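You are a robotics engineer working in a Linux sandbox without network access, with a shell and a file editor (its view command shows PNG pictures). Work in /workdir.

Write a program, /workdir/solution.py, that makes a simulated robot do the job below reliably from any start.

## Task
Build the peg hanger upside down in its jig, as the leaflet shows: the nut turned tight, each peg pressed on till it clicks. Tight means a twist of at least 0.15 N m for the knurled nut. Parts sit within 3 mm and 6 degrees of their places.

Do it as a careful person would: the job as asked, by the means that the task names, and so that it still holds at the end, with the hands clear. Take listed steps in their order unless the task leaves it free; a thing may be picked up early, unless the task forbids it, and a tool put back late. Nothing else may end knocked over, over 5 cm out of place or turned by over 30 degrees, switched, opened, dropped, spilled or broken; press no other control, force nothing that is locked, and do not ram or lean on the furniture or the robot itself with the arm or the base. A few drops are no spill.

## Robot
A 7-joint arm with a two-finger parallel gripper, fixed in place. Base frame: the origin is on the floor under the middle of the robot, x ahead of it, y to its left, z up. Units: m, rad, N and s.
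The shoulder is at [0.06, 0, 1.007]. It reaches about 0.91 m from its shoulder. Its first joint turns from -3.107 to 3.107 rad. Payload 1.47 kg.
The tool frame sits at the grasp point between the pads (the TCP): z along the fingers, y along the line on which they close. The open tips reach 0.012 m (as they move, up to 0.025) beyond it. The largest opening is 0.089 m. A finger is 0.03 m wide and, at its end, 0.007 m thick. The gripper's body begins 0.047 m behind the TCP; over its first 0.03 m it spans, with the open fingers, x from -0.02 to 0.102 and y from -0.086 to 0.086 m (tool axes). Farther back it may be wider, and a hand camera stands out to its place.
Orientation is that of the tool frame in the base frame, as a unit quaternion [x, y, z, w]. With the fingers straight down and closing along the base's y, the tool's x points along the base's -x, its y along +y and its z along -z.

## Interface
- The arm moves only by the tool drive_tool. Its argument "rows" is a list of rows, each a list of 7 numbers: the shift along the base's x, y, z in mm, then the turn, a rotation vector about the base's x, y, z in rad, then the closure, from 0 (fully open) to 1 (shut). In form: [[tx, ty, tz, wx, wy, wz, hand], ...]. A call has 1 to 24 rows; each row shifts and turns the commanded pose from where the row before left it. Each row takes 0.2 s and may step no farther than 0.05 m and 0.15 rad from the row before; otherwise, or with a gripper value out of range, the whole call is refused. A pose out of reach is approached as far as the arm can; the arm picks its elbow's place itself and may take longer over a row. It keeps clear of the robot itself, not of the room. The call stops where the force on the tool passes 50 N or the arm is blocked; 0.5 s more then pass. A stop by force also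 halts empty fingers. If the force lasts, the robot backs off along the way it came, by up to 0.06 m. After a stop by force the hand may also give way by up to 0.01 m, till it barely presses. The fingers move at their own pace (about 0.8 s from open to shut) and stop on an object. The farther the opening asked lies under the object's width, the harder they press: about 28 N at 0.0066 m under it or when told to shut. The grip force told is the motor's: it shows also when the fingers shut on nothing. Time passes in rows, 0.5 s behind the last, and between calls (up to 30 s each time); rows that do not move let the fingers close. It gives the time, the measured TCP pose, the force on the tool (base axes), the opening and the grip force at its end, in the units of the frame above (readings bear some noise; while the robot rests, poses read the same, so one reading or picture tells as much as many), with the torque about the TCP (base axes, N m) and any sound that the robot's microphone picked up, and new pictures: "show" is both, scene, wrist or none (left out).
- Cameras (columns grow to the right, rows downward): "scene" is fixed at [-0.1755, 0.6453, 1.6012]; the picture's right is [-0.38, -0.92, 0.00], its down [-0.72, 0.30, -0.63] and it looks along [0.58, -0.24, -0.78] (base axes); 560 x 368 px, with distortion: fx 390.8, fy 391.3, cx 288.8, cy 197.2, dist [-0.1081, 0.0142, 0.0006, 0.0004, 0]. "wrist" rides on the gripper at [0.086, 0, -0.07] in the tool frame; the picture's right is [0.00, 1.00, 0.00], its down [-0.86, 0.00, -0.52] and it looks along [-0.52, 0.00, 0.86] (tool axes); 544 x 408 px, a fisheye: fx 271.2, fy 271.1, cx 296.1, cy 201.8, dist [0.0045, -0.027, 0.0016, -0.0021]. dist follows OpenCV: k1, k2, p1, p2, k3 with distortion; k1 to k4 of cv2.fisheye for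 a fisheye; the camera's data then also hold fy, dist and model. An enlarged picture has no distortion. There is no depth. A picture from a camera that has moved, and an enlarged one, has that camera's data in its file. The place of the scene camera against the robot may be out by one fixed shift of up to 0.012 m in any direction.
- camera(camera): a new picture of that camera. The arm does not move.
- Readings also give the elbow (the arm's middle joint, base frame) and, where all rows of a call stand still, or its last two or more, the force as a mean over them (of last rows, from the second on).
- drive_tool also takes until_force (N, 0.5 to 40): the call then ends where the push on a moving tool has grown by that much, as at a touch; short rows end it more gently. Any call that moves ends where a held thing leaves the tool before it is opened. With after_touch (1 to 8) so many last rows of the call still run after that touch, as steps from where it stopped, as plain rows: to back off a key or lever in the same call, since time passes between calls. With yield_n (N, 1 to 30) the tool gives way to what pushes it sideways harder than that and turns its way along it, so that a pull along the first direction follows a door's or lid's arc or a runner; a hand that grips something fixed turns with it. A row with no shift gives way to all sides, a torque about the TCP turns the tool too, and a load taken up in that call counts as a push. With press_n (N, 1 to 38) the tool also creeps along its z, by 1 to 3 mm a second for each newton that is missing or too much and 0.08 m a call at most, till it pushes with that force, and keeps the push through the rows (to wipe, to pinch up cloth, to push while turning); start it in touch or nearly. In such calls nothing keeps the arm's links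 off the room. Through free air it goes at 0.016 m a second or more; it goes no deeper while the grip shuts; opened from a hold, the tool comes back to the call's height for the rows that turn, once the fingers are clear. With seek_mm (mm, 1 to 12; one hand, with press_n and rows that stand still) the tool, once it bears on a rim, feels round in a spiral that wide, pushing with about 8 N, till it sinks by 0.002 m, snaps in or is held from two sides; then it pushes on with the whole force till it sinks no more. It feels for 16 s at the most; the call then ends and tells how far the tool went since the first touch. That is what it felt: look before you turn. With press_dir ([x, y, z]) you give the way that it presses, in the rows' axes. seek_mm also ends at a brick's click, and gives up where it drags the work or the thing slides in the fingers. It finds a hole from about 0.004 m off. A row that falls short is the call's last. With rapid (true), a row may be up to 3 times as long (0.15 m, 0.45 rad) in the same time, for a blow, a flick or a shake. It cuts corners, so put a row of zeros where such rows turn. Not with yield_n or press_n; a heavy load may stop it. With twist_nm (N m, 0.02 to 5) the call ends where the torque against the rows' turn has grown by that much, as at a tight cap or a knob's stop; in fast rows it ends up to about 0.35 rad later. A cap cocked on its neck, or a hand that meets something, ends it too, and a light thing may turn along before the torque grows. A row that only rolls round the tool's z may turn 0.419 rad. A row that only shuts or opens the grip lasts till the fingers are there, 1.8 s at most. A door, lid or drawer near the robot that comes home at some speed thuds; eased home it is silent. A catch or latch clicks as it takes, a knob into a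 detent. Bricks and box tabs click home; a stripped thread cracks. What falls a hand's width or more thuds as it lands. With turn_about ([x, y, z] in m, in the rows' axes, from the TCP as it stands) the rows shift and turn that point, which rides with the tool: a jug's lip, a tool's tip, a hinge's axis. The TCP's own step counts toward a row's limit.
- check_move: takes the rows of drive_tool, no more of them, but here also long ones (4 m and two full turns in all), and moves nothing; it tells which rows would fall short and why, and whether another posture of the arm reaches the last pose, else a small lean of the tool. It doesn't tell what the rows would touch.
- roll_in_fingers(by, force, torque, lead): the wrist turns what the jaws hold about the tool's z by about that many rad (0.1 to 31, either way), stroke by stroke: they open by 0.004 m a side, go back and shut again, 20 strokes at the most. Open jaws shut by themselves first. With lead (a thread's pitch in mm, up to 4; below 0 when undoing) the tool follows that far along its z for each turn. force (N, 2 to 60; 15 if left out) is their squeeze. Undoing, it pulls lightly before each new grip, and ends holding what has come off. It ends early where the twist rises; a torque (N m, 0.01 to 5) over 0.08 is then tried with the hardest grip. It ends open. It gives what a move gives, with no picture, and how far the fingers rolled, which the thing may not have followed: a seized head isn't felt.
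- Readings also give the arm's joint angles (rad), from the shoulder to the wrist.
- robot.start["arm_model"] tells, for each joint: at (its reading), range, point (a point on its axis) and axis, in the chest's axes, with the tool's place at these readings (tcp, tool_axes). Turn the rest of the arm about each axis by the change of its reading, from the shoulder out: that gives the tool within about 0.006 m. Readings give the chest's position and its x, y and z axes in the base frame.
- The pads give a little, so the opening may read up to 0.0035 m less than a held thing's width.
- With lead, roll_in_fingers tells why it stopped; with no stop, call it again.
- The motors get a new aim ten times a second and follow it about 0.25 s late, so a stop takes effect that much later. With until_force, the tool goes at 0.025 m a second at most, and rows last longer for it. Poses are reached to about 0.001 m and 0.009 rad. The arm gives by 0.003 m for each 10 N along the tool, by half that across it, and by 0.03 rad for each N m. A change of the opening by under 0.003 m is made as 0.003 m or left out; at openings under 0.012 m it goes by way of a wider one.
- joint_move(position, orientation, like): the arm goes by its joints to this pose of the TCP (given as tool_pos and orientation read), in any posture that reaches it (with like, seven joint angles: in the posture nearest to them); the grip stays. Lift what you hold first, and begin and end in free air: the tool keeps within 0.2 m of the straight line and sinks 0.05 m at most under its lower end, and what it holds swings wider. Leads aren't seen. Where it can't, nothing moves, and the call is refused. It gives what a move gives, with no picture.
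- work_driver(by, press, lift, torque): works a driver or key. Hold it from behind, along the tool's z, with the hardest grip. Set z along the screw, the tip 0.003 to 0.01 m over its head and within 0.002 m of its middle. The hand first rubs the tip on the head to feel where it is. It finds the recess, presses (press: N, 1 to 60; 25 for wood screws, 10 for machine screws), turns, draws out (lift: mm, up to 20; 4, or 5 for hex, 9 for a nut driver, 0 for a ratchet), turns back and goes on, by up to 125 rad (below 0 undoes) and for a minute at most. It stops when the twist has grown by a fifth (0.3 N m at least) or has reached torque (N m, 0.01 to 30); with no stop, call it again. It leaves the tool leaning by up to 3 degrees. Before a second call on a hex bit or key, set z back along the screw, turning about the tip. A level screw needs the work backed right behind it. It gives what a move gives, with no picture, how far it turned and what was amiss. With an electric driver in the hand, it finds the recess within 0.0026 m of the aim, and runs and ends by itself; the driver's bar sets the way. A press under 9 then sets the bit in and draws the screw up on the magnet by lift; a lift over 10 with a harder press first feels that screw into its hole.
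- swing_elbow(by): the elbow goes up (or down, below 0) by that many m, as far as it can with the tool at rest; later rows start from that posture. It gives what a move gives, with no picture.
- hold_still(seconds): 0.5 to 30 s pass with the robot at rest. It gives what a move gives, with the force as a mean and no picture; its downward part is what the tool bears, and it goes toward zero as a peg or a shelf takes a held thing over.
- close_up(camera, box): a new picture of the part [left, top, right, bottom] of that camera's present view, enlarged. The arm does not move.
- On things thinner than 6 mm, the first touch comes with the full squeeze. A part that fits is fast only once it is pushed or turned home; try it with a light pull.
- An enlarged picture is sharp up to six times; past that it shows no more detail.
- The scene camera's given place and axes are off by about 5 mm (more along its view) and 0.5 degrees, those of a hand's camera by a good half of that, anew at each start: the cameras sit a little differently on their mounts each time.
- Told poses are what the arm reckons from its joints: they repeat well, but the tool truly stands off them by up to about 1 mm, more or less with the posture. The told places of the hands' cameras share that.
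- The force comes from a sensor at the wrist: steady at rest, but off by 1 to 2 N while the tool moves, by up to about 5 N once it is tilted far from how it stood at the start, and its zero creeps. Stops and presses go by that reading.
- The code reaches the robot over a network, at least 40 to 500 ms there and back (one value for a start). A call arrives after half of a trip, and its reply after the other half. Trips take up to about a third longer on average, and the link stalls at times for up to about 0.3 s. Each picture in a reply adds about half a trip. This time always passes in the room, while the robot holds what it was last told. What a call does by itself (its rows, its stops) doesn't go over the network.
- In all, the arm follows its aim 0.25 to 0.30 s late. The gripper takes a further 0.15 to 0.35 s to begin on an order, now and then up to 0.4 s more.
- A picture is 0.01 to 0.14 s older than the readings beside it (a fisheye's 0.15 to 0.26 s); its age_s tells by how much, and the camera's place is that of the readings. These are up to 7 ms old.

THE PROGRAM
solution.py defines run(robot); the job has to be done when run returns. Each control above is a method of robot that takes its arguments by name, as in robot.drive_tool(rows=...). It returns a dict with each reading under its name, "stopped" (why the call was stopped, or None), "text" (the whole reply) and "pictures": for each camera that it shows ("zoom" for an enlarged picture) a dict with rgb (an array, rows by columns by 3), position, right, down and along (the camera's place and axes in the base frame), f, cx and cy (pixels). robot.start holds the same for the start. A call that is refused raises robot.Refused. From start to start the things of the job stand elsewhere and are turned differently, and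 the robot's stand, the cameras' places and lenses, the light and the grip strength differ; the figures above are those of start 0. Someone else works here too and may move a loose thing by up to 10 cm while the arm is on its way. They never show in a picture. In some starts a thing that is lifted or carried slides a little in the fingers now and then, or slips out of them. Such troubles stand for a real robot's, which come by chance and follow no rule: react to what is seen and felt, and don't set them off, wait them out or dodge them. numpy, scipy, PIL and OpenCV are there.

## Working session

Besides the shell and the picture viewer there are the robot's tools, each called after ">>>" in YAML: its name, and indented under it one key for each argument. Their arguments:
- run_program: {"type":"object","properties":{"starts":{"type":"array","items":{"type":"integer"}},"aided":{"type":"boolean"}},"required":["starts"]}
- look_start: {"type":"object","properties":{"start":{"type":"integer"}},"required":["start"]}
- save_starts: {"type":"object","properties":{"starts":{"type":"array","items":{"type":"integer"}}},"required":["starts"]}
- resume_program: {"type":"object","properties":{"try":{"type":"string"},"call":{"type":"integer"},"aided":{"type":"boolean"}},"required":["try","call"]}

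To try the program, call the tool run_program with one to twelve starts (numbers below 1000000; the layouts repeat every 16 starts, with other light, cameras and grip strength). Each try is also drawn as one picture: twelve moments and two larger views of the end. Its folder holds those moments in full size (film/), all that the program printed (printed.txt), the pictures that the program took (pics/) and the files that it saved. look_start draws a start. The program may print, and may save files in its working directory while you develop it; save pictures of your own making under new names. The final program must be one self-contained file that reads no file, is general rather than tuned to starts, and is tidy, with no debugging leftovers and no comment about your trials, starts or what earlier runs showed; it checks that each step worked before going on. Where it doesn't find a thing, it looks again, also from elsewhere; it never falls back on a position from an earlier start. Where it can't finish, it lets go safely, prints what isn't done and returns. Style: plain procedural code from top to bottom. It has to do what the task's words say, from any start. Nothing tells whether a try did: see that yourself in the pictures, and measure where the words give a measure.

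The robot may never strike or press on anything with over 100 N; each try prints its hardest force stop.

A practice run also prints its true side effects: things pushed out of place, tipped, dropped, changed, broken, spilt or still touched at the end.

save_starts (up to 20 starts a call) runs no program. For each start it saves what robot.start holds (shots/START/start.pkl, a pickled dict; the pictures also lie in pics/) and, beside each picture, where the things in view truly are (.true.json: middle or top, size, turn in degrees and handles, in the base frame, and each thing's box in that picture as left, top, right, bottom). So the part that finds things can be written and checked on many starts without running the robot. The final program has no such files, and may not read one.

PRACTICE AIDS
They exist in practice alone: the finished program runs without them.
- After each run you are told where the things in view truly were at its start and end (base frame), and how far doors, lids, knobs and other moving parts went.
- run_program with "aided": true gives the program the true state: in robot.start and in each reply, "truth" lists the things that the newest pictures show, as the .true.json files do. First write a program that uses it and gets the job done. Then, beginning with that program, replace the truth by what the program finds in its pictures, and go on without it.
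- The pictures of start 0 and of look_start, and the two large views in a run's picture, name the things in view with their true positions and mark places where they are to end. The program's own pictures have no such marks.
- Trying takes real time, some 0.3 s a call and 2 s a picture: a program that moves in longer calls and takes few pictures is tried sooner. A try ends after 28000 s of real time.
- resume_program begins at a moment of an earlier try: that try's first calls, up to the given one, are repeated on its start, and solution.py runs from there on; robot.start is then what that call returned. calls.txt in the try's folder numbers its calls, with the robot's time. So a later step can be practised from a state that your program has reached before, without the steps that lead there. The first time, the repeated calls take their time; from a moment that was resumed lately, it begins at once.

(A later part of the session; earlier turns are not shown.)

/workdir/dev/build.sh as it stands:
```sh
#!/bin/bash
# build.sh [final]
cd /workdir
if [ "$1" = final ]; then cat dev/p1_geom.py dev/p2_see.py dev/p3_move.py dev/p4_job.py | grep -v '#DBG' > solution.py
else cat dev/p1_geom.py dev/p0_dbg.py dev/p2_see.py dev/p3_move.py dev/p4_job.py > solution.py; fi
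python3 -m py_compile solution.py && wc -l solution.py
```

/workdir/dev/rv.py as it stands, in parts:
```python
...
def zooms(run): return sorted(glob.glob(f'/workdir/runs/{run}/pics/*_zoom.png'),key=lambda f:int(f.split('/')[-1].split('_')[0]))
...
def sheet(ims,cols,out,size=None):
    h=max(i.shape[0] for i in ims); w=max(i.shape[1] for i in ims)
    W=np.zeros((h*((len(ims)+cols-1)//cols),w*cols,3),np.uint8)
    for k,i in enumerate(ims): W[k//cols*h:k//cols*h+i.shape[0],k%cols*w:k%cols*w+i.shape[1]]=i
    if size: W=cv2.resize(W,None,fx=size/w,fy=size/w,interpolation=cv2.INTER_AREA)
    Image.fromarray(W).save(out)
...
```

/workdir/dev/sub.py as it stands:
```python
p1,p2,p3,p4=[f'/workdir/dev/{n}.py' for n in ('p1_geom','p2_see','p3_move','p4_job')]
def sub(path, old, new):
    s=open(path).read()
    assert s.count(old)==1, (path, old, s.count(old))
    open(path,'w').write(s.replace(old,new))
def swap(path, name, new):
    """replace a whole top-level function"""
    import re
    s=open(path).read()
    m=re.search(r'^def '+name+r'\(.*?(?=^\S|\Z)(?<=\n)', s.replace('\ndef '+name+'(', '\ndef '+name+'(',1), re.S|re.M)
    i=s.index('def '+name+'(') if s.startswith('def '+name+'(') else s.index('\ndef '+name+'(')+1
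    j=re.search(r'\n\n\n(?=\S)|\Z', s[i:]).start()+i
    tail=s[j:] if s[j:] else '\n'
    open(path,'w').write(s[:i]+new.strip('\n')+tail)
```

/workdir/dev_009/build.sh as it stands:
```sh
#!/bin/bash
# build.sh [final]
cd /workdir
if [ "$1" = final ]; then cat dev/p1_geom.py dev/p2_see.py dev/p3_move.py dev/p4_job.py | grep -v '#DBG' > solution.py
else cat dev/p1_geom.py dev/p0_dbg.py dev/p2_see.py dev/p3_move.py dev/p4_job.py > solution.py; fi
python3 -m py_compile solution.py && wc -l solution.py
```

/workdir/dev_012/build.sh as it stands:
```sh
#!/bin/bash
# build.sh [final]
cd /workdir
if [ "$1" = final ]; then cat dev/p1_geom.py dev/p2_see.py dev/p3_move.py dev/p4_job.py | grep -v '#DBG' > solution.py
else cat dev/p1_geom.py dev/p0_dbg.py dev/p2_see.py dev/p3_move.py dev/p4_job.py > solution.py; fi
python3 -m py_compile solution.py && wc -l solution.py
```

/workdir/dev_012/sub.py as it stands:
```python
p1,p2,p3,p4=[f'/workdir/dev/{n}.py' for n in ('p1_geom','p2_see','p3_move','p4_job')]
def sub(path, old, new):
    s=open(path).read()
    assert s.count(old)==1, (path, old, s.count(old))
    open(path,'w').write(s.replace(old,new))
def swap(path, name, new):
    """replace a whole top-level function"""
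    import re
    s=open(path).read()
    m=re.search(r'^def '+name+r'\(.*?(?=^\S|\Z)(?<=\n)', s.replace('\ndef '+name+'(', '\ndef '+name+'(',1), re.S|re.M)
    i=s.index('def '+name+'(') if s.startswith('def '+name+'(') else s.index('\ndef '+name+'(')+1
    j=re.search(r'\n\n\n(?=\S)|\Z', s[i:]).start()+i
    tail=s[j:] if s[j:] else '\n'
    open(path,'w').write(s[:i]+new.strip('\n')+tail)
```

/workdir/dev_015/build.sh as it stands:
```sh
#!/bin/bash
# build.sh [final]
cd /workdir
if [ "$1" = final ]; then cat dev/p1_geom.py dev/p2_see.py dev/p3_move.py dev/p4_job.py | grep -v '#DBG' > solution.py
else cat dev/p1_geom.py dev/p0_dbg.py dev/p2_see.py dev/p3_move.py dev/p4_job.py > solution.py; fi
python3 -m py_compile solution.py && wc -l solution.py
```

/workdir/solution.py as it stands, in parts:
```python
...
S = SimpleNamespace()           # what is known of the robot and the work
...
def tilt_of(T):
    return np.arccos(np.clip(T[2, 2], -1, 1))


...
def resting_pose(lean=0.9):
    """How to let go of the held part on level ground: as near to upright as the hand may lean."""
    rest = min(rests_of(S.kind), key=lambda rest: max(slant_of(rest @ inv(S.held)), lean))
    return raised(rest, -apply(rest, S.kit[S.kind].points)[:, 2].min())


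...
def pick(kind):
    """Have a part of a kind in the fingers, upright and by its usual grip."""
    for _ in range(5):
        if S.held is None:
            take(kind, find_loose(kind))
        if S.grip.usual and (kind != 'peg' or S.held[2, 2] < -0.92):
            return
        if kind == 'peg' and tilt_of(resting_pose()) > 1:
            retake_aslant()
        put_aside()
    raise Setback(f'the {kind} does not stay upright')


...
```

```bash
cd /workdir; kill -- -$(cat /tmp/bash_jobs.1000/fa14f5c114f3/pid); python3 - <<'EOF'
import sys; sys.path.insert(0,'/workdir/dev')
from sub import *
sub(p4,"        if kind == 'peg' and tilt_of(resting_pose()) > 1:\n","        if kind == 'peg' and tilt_of(resting_pose()) > 1 and S.held[2, 2] < 0.15:       # not leaning to its foot\n")
EOF
dev/build.sh final; grep -c -i dbg solution.py; awk 'length>120' solution.py; rm -rf dev_023; cp -r dev dev_023; cp solution.py dev_023/final.py; nproc; uptime
```

```text
1462 solution.py
0
2
 07:32:01 up 16 min,  0 users,  load average: 1.00, 0.90, 0.51
```

>>> run_program:
  starts: [76,77,78,79,80,81,82,83,84,85,86,87]

```text
start 76: the program ran to its end; ended at 765 s after 329 calls; force stops 1, the hardest at 50 N; side effects: none; picture: runs/023_start76/film.png
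truly, at the start (base frame, m): slotted hub middle [0.643, 0.223, 0.777], turned -45.0 degrees; curved hanger arm middle [0.321, 0.583, 0.772], turned -58.0 degrees; curved hanger arm middle [0.296, 0.559, 0.772], turned -58.0 degrees; curved hanger arm middle [0.271, 0.534, 0.772], turned -58.0 degrees; curved hanger arm middle [0.247, 0.509, 0.772], turned -58.0 degrees; curved hanger arm middle [0.222, 0.484, 0.772], turned -58.0 degrees; curved hanger arm middle [0.197, 0.46, 0.772], turned -58.0 degrees; curved hanger arm middle [0.172, 0.435, 0.772], turned -58.0 degrees; curved hanger arm middle [0.148, 0.41, 0.772], turned -58.0 degrees; clamp disc middle [0.712, 0.153, 0.769], turned -45.0 degrees; clothes peg middle [0.514, 0.139, 0.796], turned -45.0 degrees; clothes peg middle [0.549, 0.104, 0.796], turned -45.0 degrees; clothes peg middle [0.585, 0.069, 0.796], turned -45.0 degrees; clothes peg middle [0.62, 0.033, 0.796], turned -45.0 degrees; clothes peg middle [0.465, 0.09, 0.796], turned -45.0 degrees; clothes peg middle [0.5, 0.054, 0.796], turned -45.0 degrees
truly, at the end (base frame, m): slotted hub middle [0.413, 0.307, 0.836], turned -45.0 degrees; curved hanger arm middle [0.339, 0.296, 0.835], turned 178.0 degrees; curved hanger arm middle [0.353, 0.351, 0.835], turned 134.0 degrees; curved hanger arm middle [0.401, 0.381, 0.835], turned 90.0 degrees; curved hanger arm middle [0.457, 0.368, 0.835], turned 45.0 degrees; curved hanger arm middle [0.487, 0.32, 0.835], turned 1.0 degrees; curved hanger arm middle [0.474, 0.264, 0.835], turned -44.0 degrees; curved hanger arm middle [0.426, 0.233, 0.835], turned -90.0 degrees; curved hanger arm middle [0.37, 0.247, 0.835], turned -136.0 degrees; clamp disc middle [0.413, 0.307, 0.846], turned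 5.0 degrees; clothes peg middle [0.388, 0.429, 0.873], turned 90.0 degrees; clothes peg middle [0.31, 0.376, 0.873], turned -46.0 degrees; clothes peg middle [0.291, 0.284, 0.873], turned -4.0 degrees; clothes peg middle [0.344, 0.203, 0.873], turned -135.0 degrees; clothes peg middle [0.481, 0.411, 0.873], turned 46.0 degrees; clothes peg middle [0.535, 0.333, 0.873], turned 1.0 degrees
The hanger is built.

start 77: the program ran to its end; ended at 1501 s after 397 calls; force stops 0; side effects: none; picture: runs/023_start77/film.png
truly, at the start (base frame, m): slotted hub middle [0.643, 0.364, 0.777], turned -45.0 degrees; curved hanger arm middle [0.321, 0.725, 0.772], turned -58.0 degrees; curved hanger arm middle [0.296, 0.7, 0.772], turned -58.0 degrees; curved hanger arm middle [0.271, 0.675, 0.772], turned -58.0 degrees; curved hanger arm middle [0.247, 0.651, 0.772], turned -58.0 degrees; curved hanger arm middle [0.222, 0.626, 0.772], turned -58.0 degrees; curved hanger arm middle [0.197, 0.601, 0.772], turned -58.0 degrees; curved hanger arm middle [0.172, 0.576, 0.772], turned -58.0 degrees; curved hanger arm middle [0.148, 0.552, 0.772], turned -58.0 degrees; clamp disc middle [0.712, 0.295, 0.769], turned -45.0 degrees; clothes peg middle [0.514, 0.281, 0.796], turned -45.0 degrees; clothes peg middle [0.549, 0.245, 0.796], turned -45.0 degrees; clothes peg middle [0.585, 0.21, 0.796], turned -45.0 degrees; clothes peg middle [0.62, 0.175, 0.796], turned -45.0 degrees; clothes peg middle [0.465, 0.231, 0.796], turned -45.0 degrees; clothes peg middle [0.5, 0.196, 0.796], turned -45.0 degrees
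truly, at the end (base frame, m): slotted hub middle [0.495, 0.35, 0.777], turned -45.0 degrees; curved hanger arm middle [0.321, 0.725, 0.772], turned -58.0 degrees; curved hanger arm middle [0.296, 0.7, 0.772], turned -58.0 degrees; curved hanger arm middle [0.271, 0.675, 0.772], turned -58.0 degrees; curved hanger arm middle [0.247, 0.651, 0.772], turned -58.0 degrees; curved hanger arm middle [0.222, 0.626, 0.772], turned -58.0 degrees; curved hanger arm middle [0.197, 0.601, 0.772], turned -58.0 degrees; curved hanger arm middle [0.172, 0.576, 0.772], turned -58.0 degrees; curved hanger arm middle [0.148, 0.552, 0.772], turned -58.0 degrees; clamp disc middle [0.712, 0.295, 0.769], turned -45.0 degrees; clothes peg middle [0.514, 0.281, 0.796], turned -45.0 degrees; clothes peg middle [0.549, 0.245, 0.796], turned -45.0 degrees; clothes peg middle [0.585, 0.21, 0.796], turned -45.0 degrees; clothes peg middle [0.62, 0.175, 0.796], turned -45.0 degrees; clothes peg middle [0.465, 0.231, 0.796], turned -45.0 degrees; clothes peg middle [0.5, 0.196, 0.796], turned -45.0 degrees
hub: the hub slipped out of the fingers
hub: the fingers did not close on the hub
hub: the hub lies so that it cannot be gripped
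hub: the hub lies so that it cannot be gripped
hub: the hub lies so that it cannot be gripped
hub: the hub lies so that it cannot be gripped
hub: the hub lies so that it cannot be gripped
hub: the hub lies so that it cannot be gripped
Stopped, as no loose hub is to be found. Not done: hub, arm 1, arm 2, arm 3, arm 4, arm 5, arm 6, arm 7, arm 8, clamp disc, nut, peg 5, peg 4, peg 6, peg 3, peg 7, peg 2, peg 8, peg 1.

start 78: the program ran to its end; ended at 705 s after 325 calls; force stops 0; side effects: none; picture: runs/023_start78/film.png
truly, at the start (base frame, m): slotted hub middle [0.562, -0.297, 0.777], turned -90.0 degrees; curved hanger arm middle [0.589, 0.186, 0.772], turned -103.0 degrees; curved hanger arm middle [0.554, 0.186, 0.772], turned -103.0 degrees; curved hanger arm middle [0.519, 0.186, 0.772], turned -103.0 degrees; curved hanger arm middle [0.484, 0.186, 0.772], turned -103.0 degrees; curved hanger arm middle [0.449, 0.186, 0.772], turned -103.0 degrees; curved hanger arm middle [0.414, 0.186, 0.772], turned -103.0 degrees; curved hanger arm middle [0.379, 0.186, 0.772], turned -103.0 degrees; curved hanger arm middle [0.344, 0.186, 0.772], turned -103.0 degrees; clamp disc middle [0.562, -0.395, 0.769], turned -90.0 degrees; clothes peg middle [0.412, -0.265, 0.796], turned -90.0 degrees; clothes peg middle [0.412, -0.315, 0.796], turned -90.0 degrees; clothes peg middle [0.412, -0.365, 0.796], turned -90.0 degrees; clothes peg middle [0.412, -0.415, 0.796], turned -90.0 degrees; clothes peg middle [0.342, -0.265, 0.796], turned -90.0 degrees; clothes peg middle [0.342, -0.315, 0.796], turned -90.0 degrees
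truly, at the end (base frame, m): slotted hub middle [0.46, -0.075, 0.836], turned -92.0 degrees; curved hanger arm middle [0.401, -0.028, 0.835], turned 131.0 degrees; curved hanger arm middle [0.45, -0.001, 0.835], turned 89.0 degrees; curved hanger arm middle [0.505, -0.015, 0.835], turned 43.0 degrees; curved hanger arm middle [0.534, -0.065, 0.835], turned -2.0 degrees; curved hanger arm middle [0.519, -0.12, 0.835], turned -47.0 degrees; curved hanger arm middle [0.469, -0.149, 0.835], turned -92.0 degrees; curved hanger arm middle [0.414, -0.133, 0.835], turned -138.0 degrees; curved hanger arm middle [0.385, -0.083, 0.835], turned 176.0 degrees; clamp disc middle [0.46, -0.075, 0.846], turned -65.0 degrees; clothes peg middle [0.531, 0.027, 0.873], turned 43.0 degrees; clothes peg middle [0.438, 0.048, 0.873], turned -91.0 degrees; clothes peg middle [0.36, 0.0, 0.873], turned -48.0 degrees; clothes peg middle [0.336, -0.093, 0.873], turned -3.0 degrees; clothes peg middle [0.582, -0.054, 0.873], turned -2.0 degrees; clothes peg middle [0.561, -0.146, 0.873], turned -46.0 degrees
The hanger is built.

start 79: the program ran to its end; ended at 992 s after 443 calls; force stops 0; side effects: none; picture: runs/023_start79/film.png
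truly, at the start (base frame, m): slotted hub middle [0.607, 0.258, 0.777], turned -45.0 degrees; curved hanger arm middle [0.285, 0.619, 0.772], turned -58.0 degrees; curved hanger arm middle [0.261, 0.594, 0.772], turned -58.0 degrees; curved hanger arm middle [0.236, 0.569, 0.772], turned -58.0 degrees; curved hanger arm middle [0.211, 0.545, 0.772], turned -58.0 degrees; curved hanger arm middle [0.186, 0.52, 0.772], turned -58.0 degrees; curved hanger arm middle [0.162, 0.495, 0.772], turned -58.0 degrees; curved hanger arm middle [0.137, 0.47, 0.772], turned -58.0 degrees; curved hanger arm middle [0.112, 0.446, 0.772], turned -58.0 degrees; clamp disc middle [0.677, 0.189, 0.769], turned -45.0 degrees; clothes peg middle [0.479, 0.175, 0.796], turned -45.0 degrees; clothes peg middle [0.514, 0.139, 0.796], turned -45.0 degrees; clothes peg middle [0.549, 0.104, 0.796], turned -45.0 degrees; clothes peg middle [0.585, 0.069, 0.796], turned -45.0 degrees; clothes peg middle [0.429, 0.125, 0.796], turned -45.0 degrees; clothes peg middle [0.465, 0.09, 0.796], turned -45.0 degrees
truly, at the end (base frame, m): slotted hub middle [0.378, 0.342, 0.836], turned -46.0 degrees; curved hanger arm middle [0.304, 0.332, 0.835], turned 178.0 degrees; curved hanger arm middle [0.318, 0.387, 0.835], turned 134.0 degrees; curved hanger arm middle [0.368, 0.416, 0.835], turned 89.0 degrees; curved hanger arm middle [0.423, 0.402, 0.835], turned 44.0 degrees; curved hanger arm middle [0.452, 0.353, 0.835], turned -1.0 degrees; curved hanger arm middle [0.438, 0.298, 0.835], turned -46.0 degrees; curved hanger arm middle [0.389, 0.269, 0.835], turned -91.0 degrees; curved hanger arm middle [0.334, 0.283, 0.835], turned -136.0 degrees; clamp disc middle [0.379, 0.343, 0.846],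 turned -2.0 degrees; clothes peg middle [0.356, 0.464, 0.873], turned 88.0 degrees; clothes peg middle [0.481, 0.272, 0.873], turned -45.0 degrees; clothes peg middle [0.402, 0.22, 0.873], turned 89.0 degrees; clothes peg middle [0.256, 0.321, 0.873], turned -2.0 degrees; clothes peg middle [0.449, 0.445, 0.873], turned -136.0 degrees; clothes peg middle [0.501, 0.365, 0.873], turned 0.0 degrees
The hanger is built.

start 80: the program ran to its end; ended at 772 s after 329 calls; force stops 1, the hardest at 50 N; side effects: none; picture: runs/023_start80/film.png
truly, at the start (base frame, m): slotted hub middle [0.643, 0.364, 0.777], turned -45.0 degrees; curved hanger arm middle [0.321, 0.725, 0.772], turned -58.0 degrees; curved hanger arm middle [0.296, 0.7, 0.772], turned -58.0 degrees; curved hanger arm middle [0.271, 0.675, 0.772], turned -58.0 degrees; curved hanger arm middle [0.247, 0.651, 0.772], turned -58.0 degrees; curved hanger arm middle [0.222, 0.626, 0.772], turned -58.0 degrees; curved hanger arm middle [0.197, 0.601, 0.772], turned -58.0 degrees; curved hanger arm middle [0.172, 0.576, 0.772], turned -58.0 degrees; curved hanger arm middle [0.148, 0.552, 0.772], turned -58.0 degrees; clamp disc middle [0.712, 0.295, 0.769], turned -45.0 degrees; clothes peg middle [0.514, 0.281, 0.796], turned -45.0 degrees; clothes peg middle [0.549, 0.245, 0.796], turned -45.0 degrees; clothes peg middle [0.585, 0.21, 0.796], turned -45.0 degrees; clothes peg middle [0.62, 0.175, 0.796], turned -45.0 degrees; clothes peg middle [0.465, 0.231, 0.796], turned -45.0 degrees; clothes peg middle [0.5, 0.196, 0.796], turned -45.0 degrees
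truly, at the end (base frame, m): slotted hub middle [0.413, 0.449, 0.836], turned -46.0 degrees; curved hanger arm middle [0.339, 0.438, 0.835], turned 179.0 degrees; curved hanger arm middle [0.354, 0.494, 0.835], turned 133.0 degrees; curved hanger arm middle [0.404, 0.523, 0.835], turned 87.0 degrees; curved hanger arm middle [0.459, 0.508, 0.835], turned 43.0 degrees; curved hanger arm middle [0.487, 0.459, 0.835], turned -2.0 degrees; curved hanger arm middle [0.473, 0.403, 0.835], turned -47.0 degrees; curved hanger arm middle [0.424, 0.375, 0.835], turned -91.0 degrees; curved hanger arm middle [0.369, 0.389, 0.835], turned -136.0 degrees; clamp disc middle [0.414, 0.449, 0.846], turned -22.0 degrees; clothes peg middle [0.311, 0.52, 0.873], turned -46.0 degrees; clothes peg middle [0.436, 0.327, 0.873], turned -90.0 degrees; clothes peg middle [0.291, 0.426, 0.873], turned 0.0 degrees; clothes peg middle [0.343, 0.346, 0.873], turned 44.0 degrees; clothes peg middle [0.485, 0.55, 0.873], turned 43.0 degrees; clothes peg middle [0.536, 0.47, 0.873], turned -1.0 degrees
The hanger is built.

start 81: the program ran to its end; ended at 821 s after 332 calls; force stops 0; side effects: none; picture: runs/023_start81/film.png
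truly, at the start (base frame, m): slotted hub middle [0.713, 0.223, 0.777], turned -45.0 degrees; curved hanger arm middle [0.392, 0.583, 0.772], turned -58.0 degrees; curved hanger arm middle [0.367, 0.559, 0.772], turned -58.0 degrees; curved hanger arm middle [0.342, 0.534, 0.772], turned -58.0 degrees; curved hanger arm middle [0.317, 0.509, 0.772], turned -58.0 degrees; curved hanger arm middle [0.293, 0.484, 0.772], turned -58.0 degrees; curved hanger arm middle [0.268, 0.46, 0.772], turned -58.0 degrees; curved hanger arm middle [0.243, 0.435, 0.772], turned -58.0 degrees; curved hanger arm middle [0.218, 0.41, 0.772], turned -58.0 degrees; clamp disc middle [0.783, 0.153, 0.769], turned -45.0 degrees; clothes peg middle [0.585, 0.139, 0.796], turned -45.0 degrees; clothes peg middle [0.62, 0.104, 0.796], turned -45.0 degrees; clothes peg middle [0.655, 0.069, 0.796], turned -45.0 degrees; clothes peg middle [0.691, 0.033, 0.796], turned -45.0 degrees; clothes peg middle [0.535, 0.09, 0.796], turned -45.0 degrees; clothes peg middle [0.571, 0.054, 0.796], turned -45.0 degrees
truly, at the end (base frame, m): slotted hub middle [0.484, 0.307, 0.836], turned -45.0 degrees; curved hanger arm middle [0.41, 0.295, 0.835], turned 180.0 degrees; curved hanger arm middle [0.423, 0.35, 0.835], turned 136.0 degrees; curved hanger arm middle [0.47, 0.381, 0.835], turned 91.0 degrees; curved hanger arm middle [0.527, 0.369, 0.835], turned 46.0 degrees; curved hanger arm middle [0.557, 0.32, 0.835], turned 1.0 degrees; curved hanger arm middle [0.545, 0.265, 0.835], turned -44.0 degrees; curved hanger arm middle [0.497, 0.234, 0.835], turned -89.0 degrees; curved hanger arm middle [0.441, 0.246, 0.835], turned -135.0 degrees; clamp disc middle [0.484, 0.307, 0.846], turned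 -23.0 degrees; clothes peg middle [0.456, 0.429, 0.873], turned 90.0 degrees; clothes peg middle [0.379, 0.374, 0.873], turned -45.0 degrees; clothes peg middle [0.362, 0.282, 0.873], turned 0.0 degrees; clothes peg middle [0.417, 0.203, 0.873], turned 46.0 degrees; clothes peg middle [0.551, 0.412, 0.873], turned 45.0 degrees; clothes peg middle [0.605, 0.334, 0.873], turned 1.0 degrees
The hanger is built.

start 82: the program ran to its end; ended at 746 s after 333 calls; force stops 0; side effects: none; picture: runs/023_start82/film.png
truly, at the start (base frame, m): slotted hub middle [0.643, 0.364, 0.777], turned -45.0 degrees; curved hanger arm middle [0.321, 0.725, 0.772], turned -58.0 degrees; curved hanger arm middle [0.296, 0.7, 0.772], turned -58.0 degrees; curved hanger arm middle [0.271, 0.675, 0.772], turned -58.0 degrees; curved hanger arm middle [0.247, 0.651, 0.772], turned -58.0 degrees; curved hanger arm middle [0.222, 0.626, 0.772], turned -58.0 degrees; curved hanger arm middle [0.197, 0.601, 0.772], turned -58.0 degrees; curved hanger arm middle [0.172, 0.576, 0.772], turned -58.0 degrees; curved hanger arm middle [0.148, 0.552, 0.772], turned -58.0 degrees; clamp disc middle [0.712, 0.295, 0.769], turned -45.0 degrees; clothes peg middle [0.514, 0.281, 0.796], turned -45.0 degrees; clothes peg middle [0.549, 0.245, 0.796], turned -45.0 degrees; clothes peg middle [0.585, 0.21, 0.796], turned -45.0 degrees; clothes peg middle [0.62, 0.175, 0.796], turned -45.0 degrees; clothes peg middle [0.465, 0.231, 0.796], turned -45.0 degrees; clothes peg middle [0.5, 0.196, 0.796], turned -45.0 degrees
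truly, at the end (base frame, m): slotted hub middle [0.413, 0.449, 0.836], turned -44.0 degrees; curved hanger arm middle [0.339, 0.436, 0.835], turned -180.0 degrees; curved hanger arm middle [0.351, 0.49, 0.835], turned 137.0 degrees; curved hanger arm middle [0.399, 0.523, 0.835], turned 91.0 degrees; curved hanger arm middle [0.454, 0.511, 0.835], turned 47.0 degrees; curved hanger arm middle [0.486, 0.463, 0.835], turned 2.0 degrees; curved hanger arm middle [0.474, 0.406, 0.835], turned -44.0 degrees; curved hanger arm middle [0.426, 0.375, 0.835], turned -89.0 degrees; curved hanger arm middle [0.37, 0.387, 0.835], turned -135.0 degrees; clamp disc middle [0.412, 0.449, 0.846], turned -22.0 degrees; clothes peg middle [0.307, 0.514, 0.873], turned -44.0 degrees; clothes peg middle [0.44, 0.327, 0.873], turned -88.0 degrees; clothes peg middle [0.291, 0.423, 0.873], turned 0.0 degrees; clothes peg middle [0.344, 0.344, 0.873], turned 44.0 degrees; clothes peg middle [0.477, 0.555, 0.873], turned 47.0 degrees; clothes peg middle [0.534, 0.477, 0.873], turned 2.0 degrees
The hanger is built.

start 83: the program ran to its end; ended at 730 s after 335 calls; force stops 0; side effects: none; picture: runs/023_start83/film.png
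truly, at the start (base frame, m): slotted hub middle [0.678, 0.258, 0.777], turned -45.0 degrees; curved hanger arm middle [0.356, 0.619, 0.772], turned -58.0 degrees; curved hanger arm middle [0.331, 0.594, 0.772], turned -58.0 degrees; curved hanger arm middle [0.307, 0.569, 0.772], turned -58.0 degrees; curved hanger arm middle [0.282, 0.545, 0.772], turned -58.0 degrees; curved hanger arm middle [0.257, 0.52, 0.772], turned -58.0 degrees; curved hanger arm middle [0.232, 0.495, 0.772], turned -58.0 degrees; curved hanger arm middle [0.208, 0.47, 0.772], turned -58.0 degrees; curved hanger arm middle [0.183, 0.446, 0.772], turned -58.0 degrees; clamp disc middle [0.747, 0.189, 0.769], turned -45.0 degrees; clothes peg middle [0.549, 0.175, 0.796], turned -45.0 degrees; clothes peg middle [0.585, 0.139, 0.796], turned -45.0 degrees; clothes peg middle [0.62, 0.104, 0.796], turned -45.0 degrees; clothes peg middle [0.655, 0.069, 0.796], turned -45.0 degrees; clothes peg middle [0.5, 0.125, 0.796], turned -45.0 degrees; clothes peg middle [0.535, 0.09, 0.796], turned -45.0 degrees
truly, at the end (base frame, m): slotted hub middle [0.449, 0.342, 0.836], turned -45.0 degrees; curved hanger arm middle [0.375, 0.331, 0.835], turned 178.0 degrees; curved hanger arm middle [0.389, 0.387, 0.835], turned 133.0 degrees; curved hanger arm middle [0.436, 0.416, 0.835], turned 91.0 degrees; curved hanger arm middle [0.492, 0.404, 0.835], turned 46.0 degrees; curved hanger arm middle [0.523, 0.355, 0.835], turned 0.0 degrees; curved hanger arm middle [0.51, 0.299, 0.835], turned -46.0 degrees; curved hanger arm middle [0.461, 0.268, 0.835], turned -90.0 degrees; curved hanger arm middle [0.405, 0.282, 0.835], turned -136.0 degrees; clamp disc middle [0.449, 0.342, 0.846], turned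 -19.0 degrees; clothes peg middle [0.553, 0.273, 0.873], turned -44.0 degrees; clothes peg middle [0.346, 0.413, 0.873], turned -47.0 degrees; clothes peg middle [0.326, 0.32, 0.873], turned -3.0 degrees; clothes peg middle [0.38, 0.239, 0.873], turned -136.0 degrees; clothes peg middle [0.516, 0.447, 0.873], turned 46.0 degrees; clothes peg middle [0.571, 0.367, 0.873], turned 0.0 degrees
nut: the nut did not meet the stem
The hanger is built.

start 84: the program ran to its end; ended at 811 s after 336 calls; force stops 0; side effects: none; picture: runs/023_start84/film.png
truly, at the start (base frame, m): slotted hub middle [0.678, 0.329, 0.777], turned -45.0 degrees; curved hanger arm middle [0.356, 0.69, 0.772], turned -58.0 degrees; curved hanger arm middle [0.331, 0.665, 0.772], turned -58.0 degrees; curved hanger arm middle [0.307, 0.64, 0.772], turned -58.0 degrees; curved hanger arm middle [0.282, 0.615, 0.772], turned -58.0 degrees; curved hanger arm middle [0.257, 0.591, 0.772], turned -58.0 degrees; curved hanger arm middle [0.232, 0.566, 0.772], turned -58.0 degrees; curved hanger arm middle [0.208, 0.541, 0.772], turned -58.0 degrees; curved hanger arm middle [0.183, 0.516, 0.772], turned -58.0 degrees; clamp disc middle [0.747, 0.26, 0.769], turned -45.0 degrees; clothes peg middle [0.549, 0.245, 0.796], turned -45.0 degrees; clothes peg middle [0.585, 0.21, 0.796], turned -45.0 degrees; clothes peg middle [0.62, 0.175, 0.796], turned -45.0 degrees; clothes peg middle [0.655, 0.139, 0.796], turned -45.0 degrees; clothes peg middle [0.5, 0.196, 0.796], turned -45.0 degrees; clothes peg middle [0.535, 0.161, 0.796], turned -45.0 degrees
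truly, at the end (base frame, m): slotted hub middle [0.448, 0.413, 0.836], turned -46.0 degrees; curved hanger arm middle [0.374, 0.403, 0.835], turned 177.0 degrees; curved hanger arm middle [0.388, 0.459, 0.835], turned 133.0 degrees; curved hanger arm middle [0.437, 0.487, 0.835], turned 89.0 degrees; curved hanger arm middle [0.492, 0.473, 0.835], turned 44.0 degrees; curved hanger arm middle [0.522, 0.424, 0.835], turned -1.0 degrees; curved hanger arm middle [0.507, 0.367, 0.835], turned -48.0 degrees; curved hanger arm middle [0.459, 0.339, 0.835], turned -91.0 degrees; curved hanger arm middle [0.402, 0.354, 0.835], turned -138.0 degrees; clamp disc middle [0.447, 0.413, 0.846], turned -22.0 degrees; clothes peg middle [0.549, 0.34, 0.873], turned -47.0 degrees; clothes peg middle [0.471, 0.291, 0.873], turned -91.0 degrees; clothes peg middle [0.325, 0.393, 0.873], turned -3.0 degrees; clothes peg middle [0.375, 0.312, 0.873], turned 42.0 degrees; clothes peg middle [0.517, 0.516, 0.873], turned 44.0 degrees; clothes peg middle [0.57, 0.436, 0.873], turned -1.0 degrees
arm 3: the arm is not where it was
The hanger is built.

start 85: the program ran to its end; ended at 722 s after 333 calls; force stops 0; side effects: none; picture: runs/023_start85/film.png
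truly, at the start (base frame, m): slotted hub middle [0.562, -0.197, 0.777], turned -90.0 degrees; curved hanger arm middle [0.589, 0.286, 0.772], turned -103.0 degrees; curved hanger arm middle [0.554, 0.286, 0.772], turned -103.0 degrees; curved hanger arm middle [0.519, 0.286, 0.772], turned -103.0 degrees; curved hanger arm middle [0.484, 0.286, 0.772], turned -103.0 degrees; curved hanger arm middle [0.449, 0.286, 0.772], turned -103.0 degrees; curved hanger arm middle [0.414, 0.286, 0.772], turned -103.0 degrees; curved hanger arm middle [0.379, 0.286, 0.772], turned -103.0 degrees; curved hanger arm middle [0.344, 0.286, 0.772], turned -103.0 degrees; clamp disc middle [0.562, -0.295, 0.769], turned -90.0 degrees; clothes peg middle [0.412, -0.165, 0.796], turned -90.0 degrees; clothes peg middle [0.412, -0.215, 0.796], turned -90.0 degrees; clothes peg middle [0.412, -0.265, 0.796], turned -90.0 degrees; clothes peg middle [0.412, -0.315, 0.796], turned -90.0 degrees; clothes peg middle [0.342, -0.165, 0.796], turned -90.0 degrees; clothes peg middle [0.342, -0.215, 0.796], turned -90.0 degrees
truly, at the end (base frame, m): slotted hub middle [0.46, 0.024, 0.836], turned -92.0 degrees; curved hanger arm middle [0.401, 0.07, 0.835], turned 133.0 degrees; curved hanger arm middle [0.45, 0.098, 0.835], turned 89.0 degrees; curved hanger arm middle [0.505, 0.084, 0.835], turned 43.0 degrees; curved hanger arm middle [0.534, 0.034, 0.835], turned -2.0 degrees; curved hanger arm middle [0.519, -0.021, 0.835], turned -47.0 degrees; curved hanger arm middle [0.469, -0.05, 0.835], turned -93.0 degrees; curved hanger arm middle [0.414, -0.034, 0.835], turned -138.0 degrees; curved hanger arm middle [0.385, 0.016, 0.835], turned 176.0 degrees; clamp disc middle [0.46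, 0.025, 0.846], turned -46.0 degrees; clothes peg middle [0.48, -0.098, 0.873], turned -92.0 degrees; clothes peg middle [0.438, 0.147, 0.873], turned -92.0 degrees; clothes peg middle [0.358, 0.097, 0.873], turned -47.0 degrees; clothes peg middle [0.336, 0.007, 0.873], turned -4.0 degrees; clothes peg middle [0.582, 0.046, 0.873], turned -1.0 degrees; clothes peg middle [0.562, -0.047, 0.873], turned -47.0 degrees
The hanger is built.

start 86: the program ran to its end; ended at 807 s after 331 calls; force stops 0; side effects: none; picture: runs/023_start86/film.png
truly, at the start (base frame, m): slotted hub middle [0.562, -0.197, 0.777], turned -90.0 degrees; curved hanger arm middle [0.589, 0.286, 0.772], turned -103.0 degrees; curved hanger arm middle [0.554, 0.286, 0.772], turned -103.0 degrees; curved hanger arm middle [0.519, 0.286, 0.772], turned -103.0 degrees; curved hanger arm middle [0.484, 0.286, 0.772], turned -103.0 degrees; curved hanger arm middle [0.449, 0.286, 0.772], turned -103.0 degrees; curved hanger arm middle [0.414, 0.286, 0.772], turned -103.0 degrees; curved hanger arm middle [0.379, 0.286, 0.772], turned -103.0 degrees; curved hanger arm middle [0.344, 0.286, 0.772], turned -103.0 degrees; clamp disc middle [0.562, -0.295, 0.769], turned -90.0 degrees; clothes peg middle [0.412, -0.165, 0.796], turned -90.0 degrees; clothes peg middle [0.412, -0.215, 0.796], turned -90.0 degrees; clothes peg middle [0.412, -0.265, 0.796], turned -90.0 degrees; clothes peg middle [0.412, -0.315, 0.796], turned -90.0 degrees; clothes peg middle [0.342, -0.165, 0.796], turned -90.0 degrees; clothes peg middle [0.342, -0.215, 0.796], turned -90.0 degrees
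truly, at the end (base frame, m): slotted hub middle [0.46, 0.025, 0.836], turned -93.0 degrees; curved hanger arm middle [0.402, 0.072, 0.835], turned 131.0 degrees; curved hanger arm middle [0.451, 0.1, 0.835], turned 87.0 degrees; curved hanger arm middle [0.506, 0.084, 0.835], turned 42.0 degrees; curved hanger arm middle [0.534, 0.034, 0.835], turned -3.0 degrees; curved hanger arm middle [0.518, -0.021, 0.835], turned -48.0 degrees; curved hanger arm middle [0.468, -0.049, 0.835], turned -93.0 degrees; curved hanger arm middle [0.413, -0.033, 0.835], turned -138.0 degrees; curved hanger arm middle [0.385, 0.017, 0.835], turned 177.0 degrees; clamp disc middle [0.46, 0.026, 0.846], turned -48.0 degrees; clothes peg middle [0.479, -0.098, 0.873], turned -93.0 degrees; clothes peg middle [0.441, 0.148, 0.873], turned -93.0 degrees; clothes peg middle [0.36, 0.1, 0.873], turned -49.0 degrees; clothes peg middle [0.337, 0.007, 0.873], turned -3.0 degrees; clothes peg middle [0.583, 0.044, 0.873], turned -3.0 degrees; clothes peg middle [0.56, -0.049, 0.873], turned -47.0 degrees
The hanger is built.

start 87: the program ran to its end; ended at 776 s after 330 calls; force stops 1, the hardest at 50 N; side effects: none; picture: runs/023_start87/film.png
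truly, at the start (base frame, m): slotted hub middle [0.572, 0.293, 0.777], turned -45.0 degrees; curved hanger arm middle [0.25, 0.654, 0.772], turned -58.0 degrees; curved hanger arm middle [0.225, 0.629, 0.772], turned -58.0 degrees; curved hanger arm middle [0.201, 0.605, 0.772], turned -58.0 degrees; curved hanger arm middle [0.176, 0.58, 0.772], turned -58.0 degrees; curved hanger arm middle [0.151, 0.555, 0.772], turned -58.0 degrees; curved hanger arm middle [0.126, 0.53, 0.772], turned -58.0 degrees; curved hanger arm middle [0.102, 0.506, 0.772], turned -58.0 degrees; curved hanger arm middle [0.077, 0.481, 0.772], turned -58.0 degrees; clamp disc middle [0.641, 0.224, 0.769], turned -45.0 degrees; clothes peg middle [0.443, 0.21, 0.796], turned -45.0 degrees; clothes peg middle [0.479, 0.175, 0.796], turned -45.0 degrees; clothes peg middle [0.514, 0.139, 0.796], turned -45.0 degrees; clothes peg middle [0.549, 0.104, 0.796], turned -45.0 degrees; clothes peg middle [0.394, 0.161, 0.796], turned -45.0 degrees; clothes peg middle [0.429, 0.125, 0.796], turned -45.0 degrees
truly, at the end (base frame, m): slotted hub middle [0.342, 0.378, 0.836], turned -46.0 degrees; curved hanger arm middle [0.331, 0.452, 0.835], turned 89.0 degrees; curved hanger arm middle [0.387, 0.438, 0.835], turned 44.0 degrees; curved hanger arm middle [0.416, 0.388, 0.835], turned -1.0 degrees; curved hanger arm middle [0.402, 0.333, 0.835], turned -46.0 degrees; curved hanger arm middle [0.353, 0.304, 0.835], turned -91.0 degrees; curved hanger arm middle [0.298, 0.318, 0.835], turned -136.0 degrees; curved hanger arm middle [0.268, 0.367, 0.835], turned 179.0 degrees; curved hanger arm middle [0.282, 0.422, 0.835], turned 134.0 degrees; clamp disc middle [0.342, 0.378, 0.846],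 turned 1.0 degrees; clothes peg middle [0.445, 0.307, 0.873], turned -46.0 degrees; clothes peg middle [0.365, 0.255, 0.873], turned -91.0 degrees; clothes peg middle [0.22, 0.355, 0.873], turned -1.0 degrees; clothes peg middle [0.272, 0.274, 0.873], turned 43.0 degrees; clothes peg middle [0.413, 0.48, 0.873], turned 43.0 degrees; clothes peg middle [0.465, 0.4, 0.873], turned -2.0 degrees
arm 1: the arm is not where it was
The hanger is built.
```

```bash
cd /workdir; ls runs/023_start76 runs/023_start76/film; python3 - <<'EOF'
from PIL import Image
import numpy as np
ims=[Image.open(f'runs/023_start{s}/film.png').convert('RGB') for s in (76,78,79,80,81,82,83,84,85,86,87)]
print(ims[0].size)
EOF
python3 -c "
from PIL import Image; import glob
print([ (f, Image.open(f).size) for f in sorted(glob.glob('/workdir/runs/023_start76/film/*'))][-2:])"; for s in 76 78 79 80 81 82 83 84 85 86 87; do echo $s $(grep -c roll_in runs/023_start$s/calls.txt) $(grep -c close_up runs/023_start$s/calls.txt); done
```

```text
runs/023_start76:
calls.txt
film
film.png
pics
printed.txt
solution.py

runs/023_start76/film:
00_0s.png
01_30s.png
02_63s.png
03_94s.png
04_121s.png
05_151s.png
06_192s.png
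07_250s.png
08_314s.png
09_503s.png
10_620s.png
11_765s.png
(1280, 1000)
[('/workdir/runs/023_start76/film/10_620s.png', (640, 400)), ('/workdir/runs/023_start76/film/11_765s.png', (640, 400))]
76 3 57
78 3 57
79 3 109
80 3 57
81 3 57
82 3 57
83 3 58
84 3 59
85 3 57
86 3 57
87 3 59
```

View /workdir/runs/023_start77/film.png

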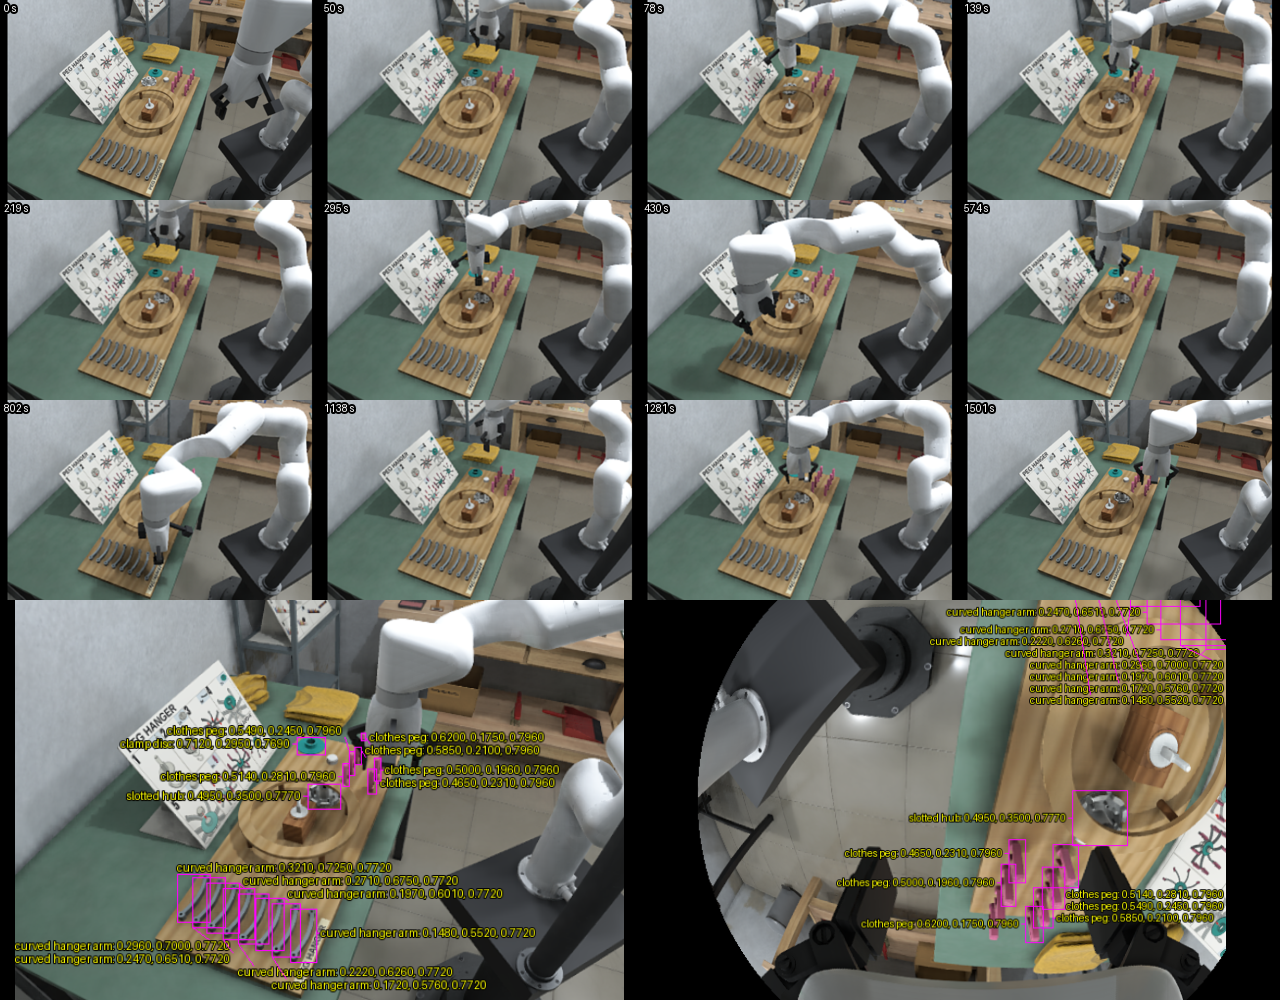

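```bash
cd /workdir; python3 - <<'EOF'
from PIL import Image, ImageDraw
import numpy as np, glob
W=Image.new('RGB',(4*420,3*400))
for k,s in enumerate((76,78,79,80,81,82,83,84,85,86,87)):
    f=sorted(glob.glob(f'runs/023_start{s}/film/*'))[-1]
    im=Image.open(f).convert('RGB'); a=np.array(im).astype(float)
    m=(a[...,0]>1.35*a[...,1])&(a[...,2]>1.08*a[...,1])&(a[...,0]>70)
    m[:100]=0; m[:,:120]=0; m[:,480:]=0
    ys,xs=np.nonzero(m); cx,cy=int(np.median(xs)),int(np.median(ys))
    c=im.crop((cx-70,cy-66,cx+70,cy+67)).resize((420,400),Image.LANCZOS)
    ImageDraw.Draw(c).text((4,4),str(s),fill=(255,255,0)); W.paste(c,(k%4*420,k//4*400))
W.save('pics/ends.png')
import sys; sys.path.insert(0,'dev')
from rv import *
Z=zooms('023_start77'); print([z.split('/')[-1] for z in Z[7:20]])
ims=[np.array(Image.open(z).convert('RGB')) for z in Z[8:16]]
sheet(ims,4,'pics/a.png',400)
EOF
sed -n 20,52p runs/023_start77/calls.txt | tr '\n' ';'
```

```text
['027_zoom.png', '031_zoom.png', '040_zoom.png', '043_zoom.png', '052_zoom.png', '055_zoom.png', '057_zoom.png', '060_zoom.png', '064_zoom.png', '067_zoom.png', '069_zoom.png', '072_zoom.png', '077_zoom.png']
20 56.4 s close_up;21 65.4 s drive_tool;22 67.1 s drive_tool;23 67.5 s close_up;24 70.1 s drive_tool;25 72.0 s drive_tool;26 74.3 s drive_tool;27 76.4 s drive_tool;28 77.5 s drive_tool;29 82.0 s drive_tool;30 82.4 s close_up;31 87.6 s drive_tool;32 88.0 s close_up;33 91.7 s drive_tool;34 93.7 s drive_tool;35 95.6 s drive_tool;36 97.3 s drive_tool;37 99.0 s drive_tool;38 101.3 s drive_tool;39 101.7 s close_up;40 109.3 s drive_tool;41 109.7 s close_up;42 113.8 s drive_tool;43 114.1 s close_up;44 118.2 s drive_tool;45 118.6 s close_up;46 139.0 s drive_tool;47 144.7 s drive_tool;48 145.0 s close_up;49 153.1 s drive_tool;50 153.4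 s close_up;51 157.5 s drive_tool;52 157.9 s close_up;
```

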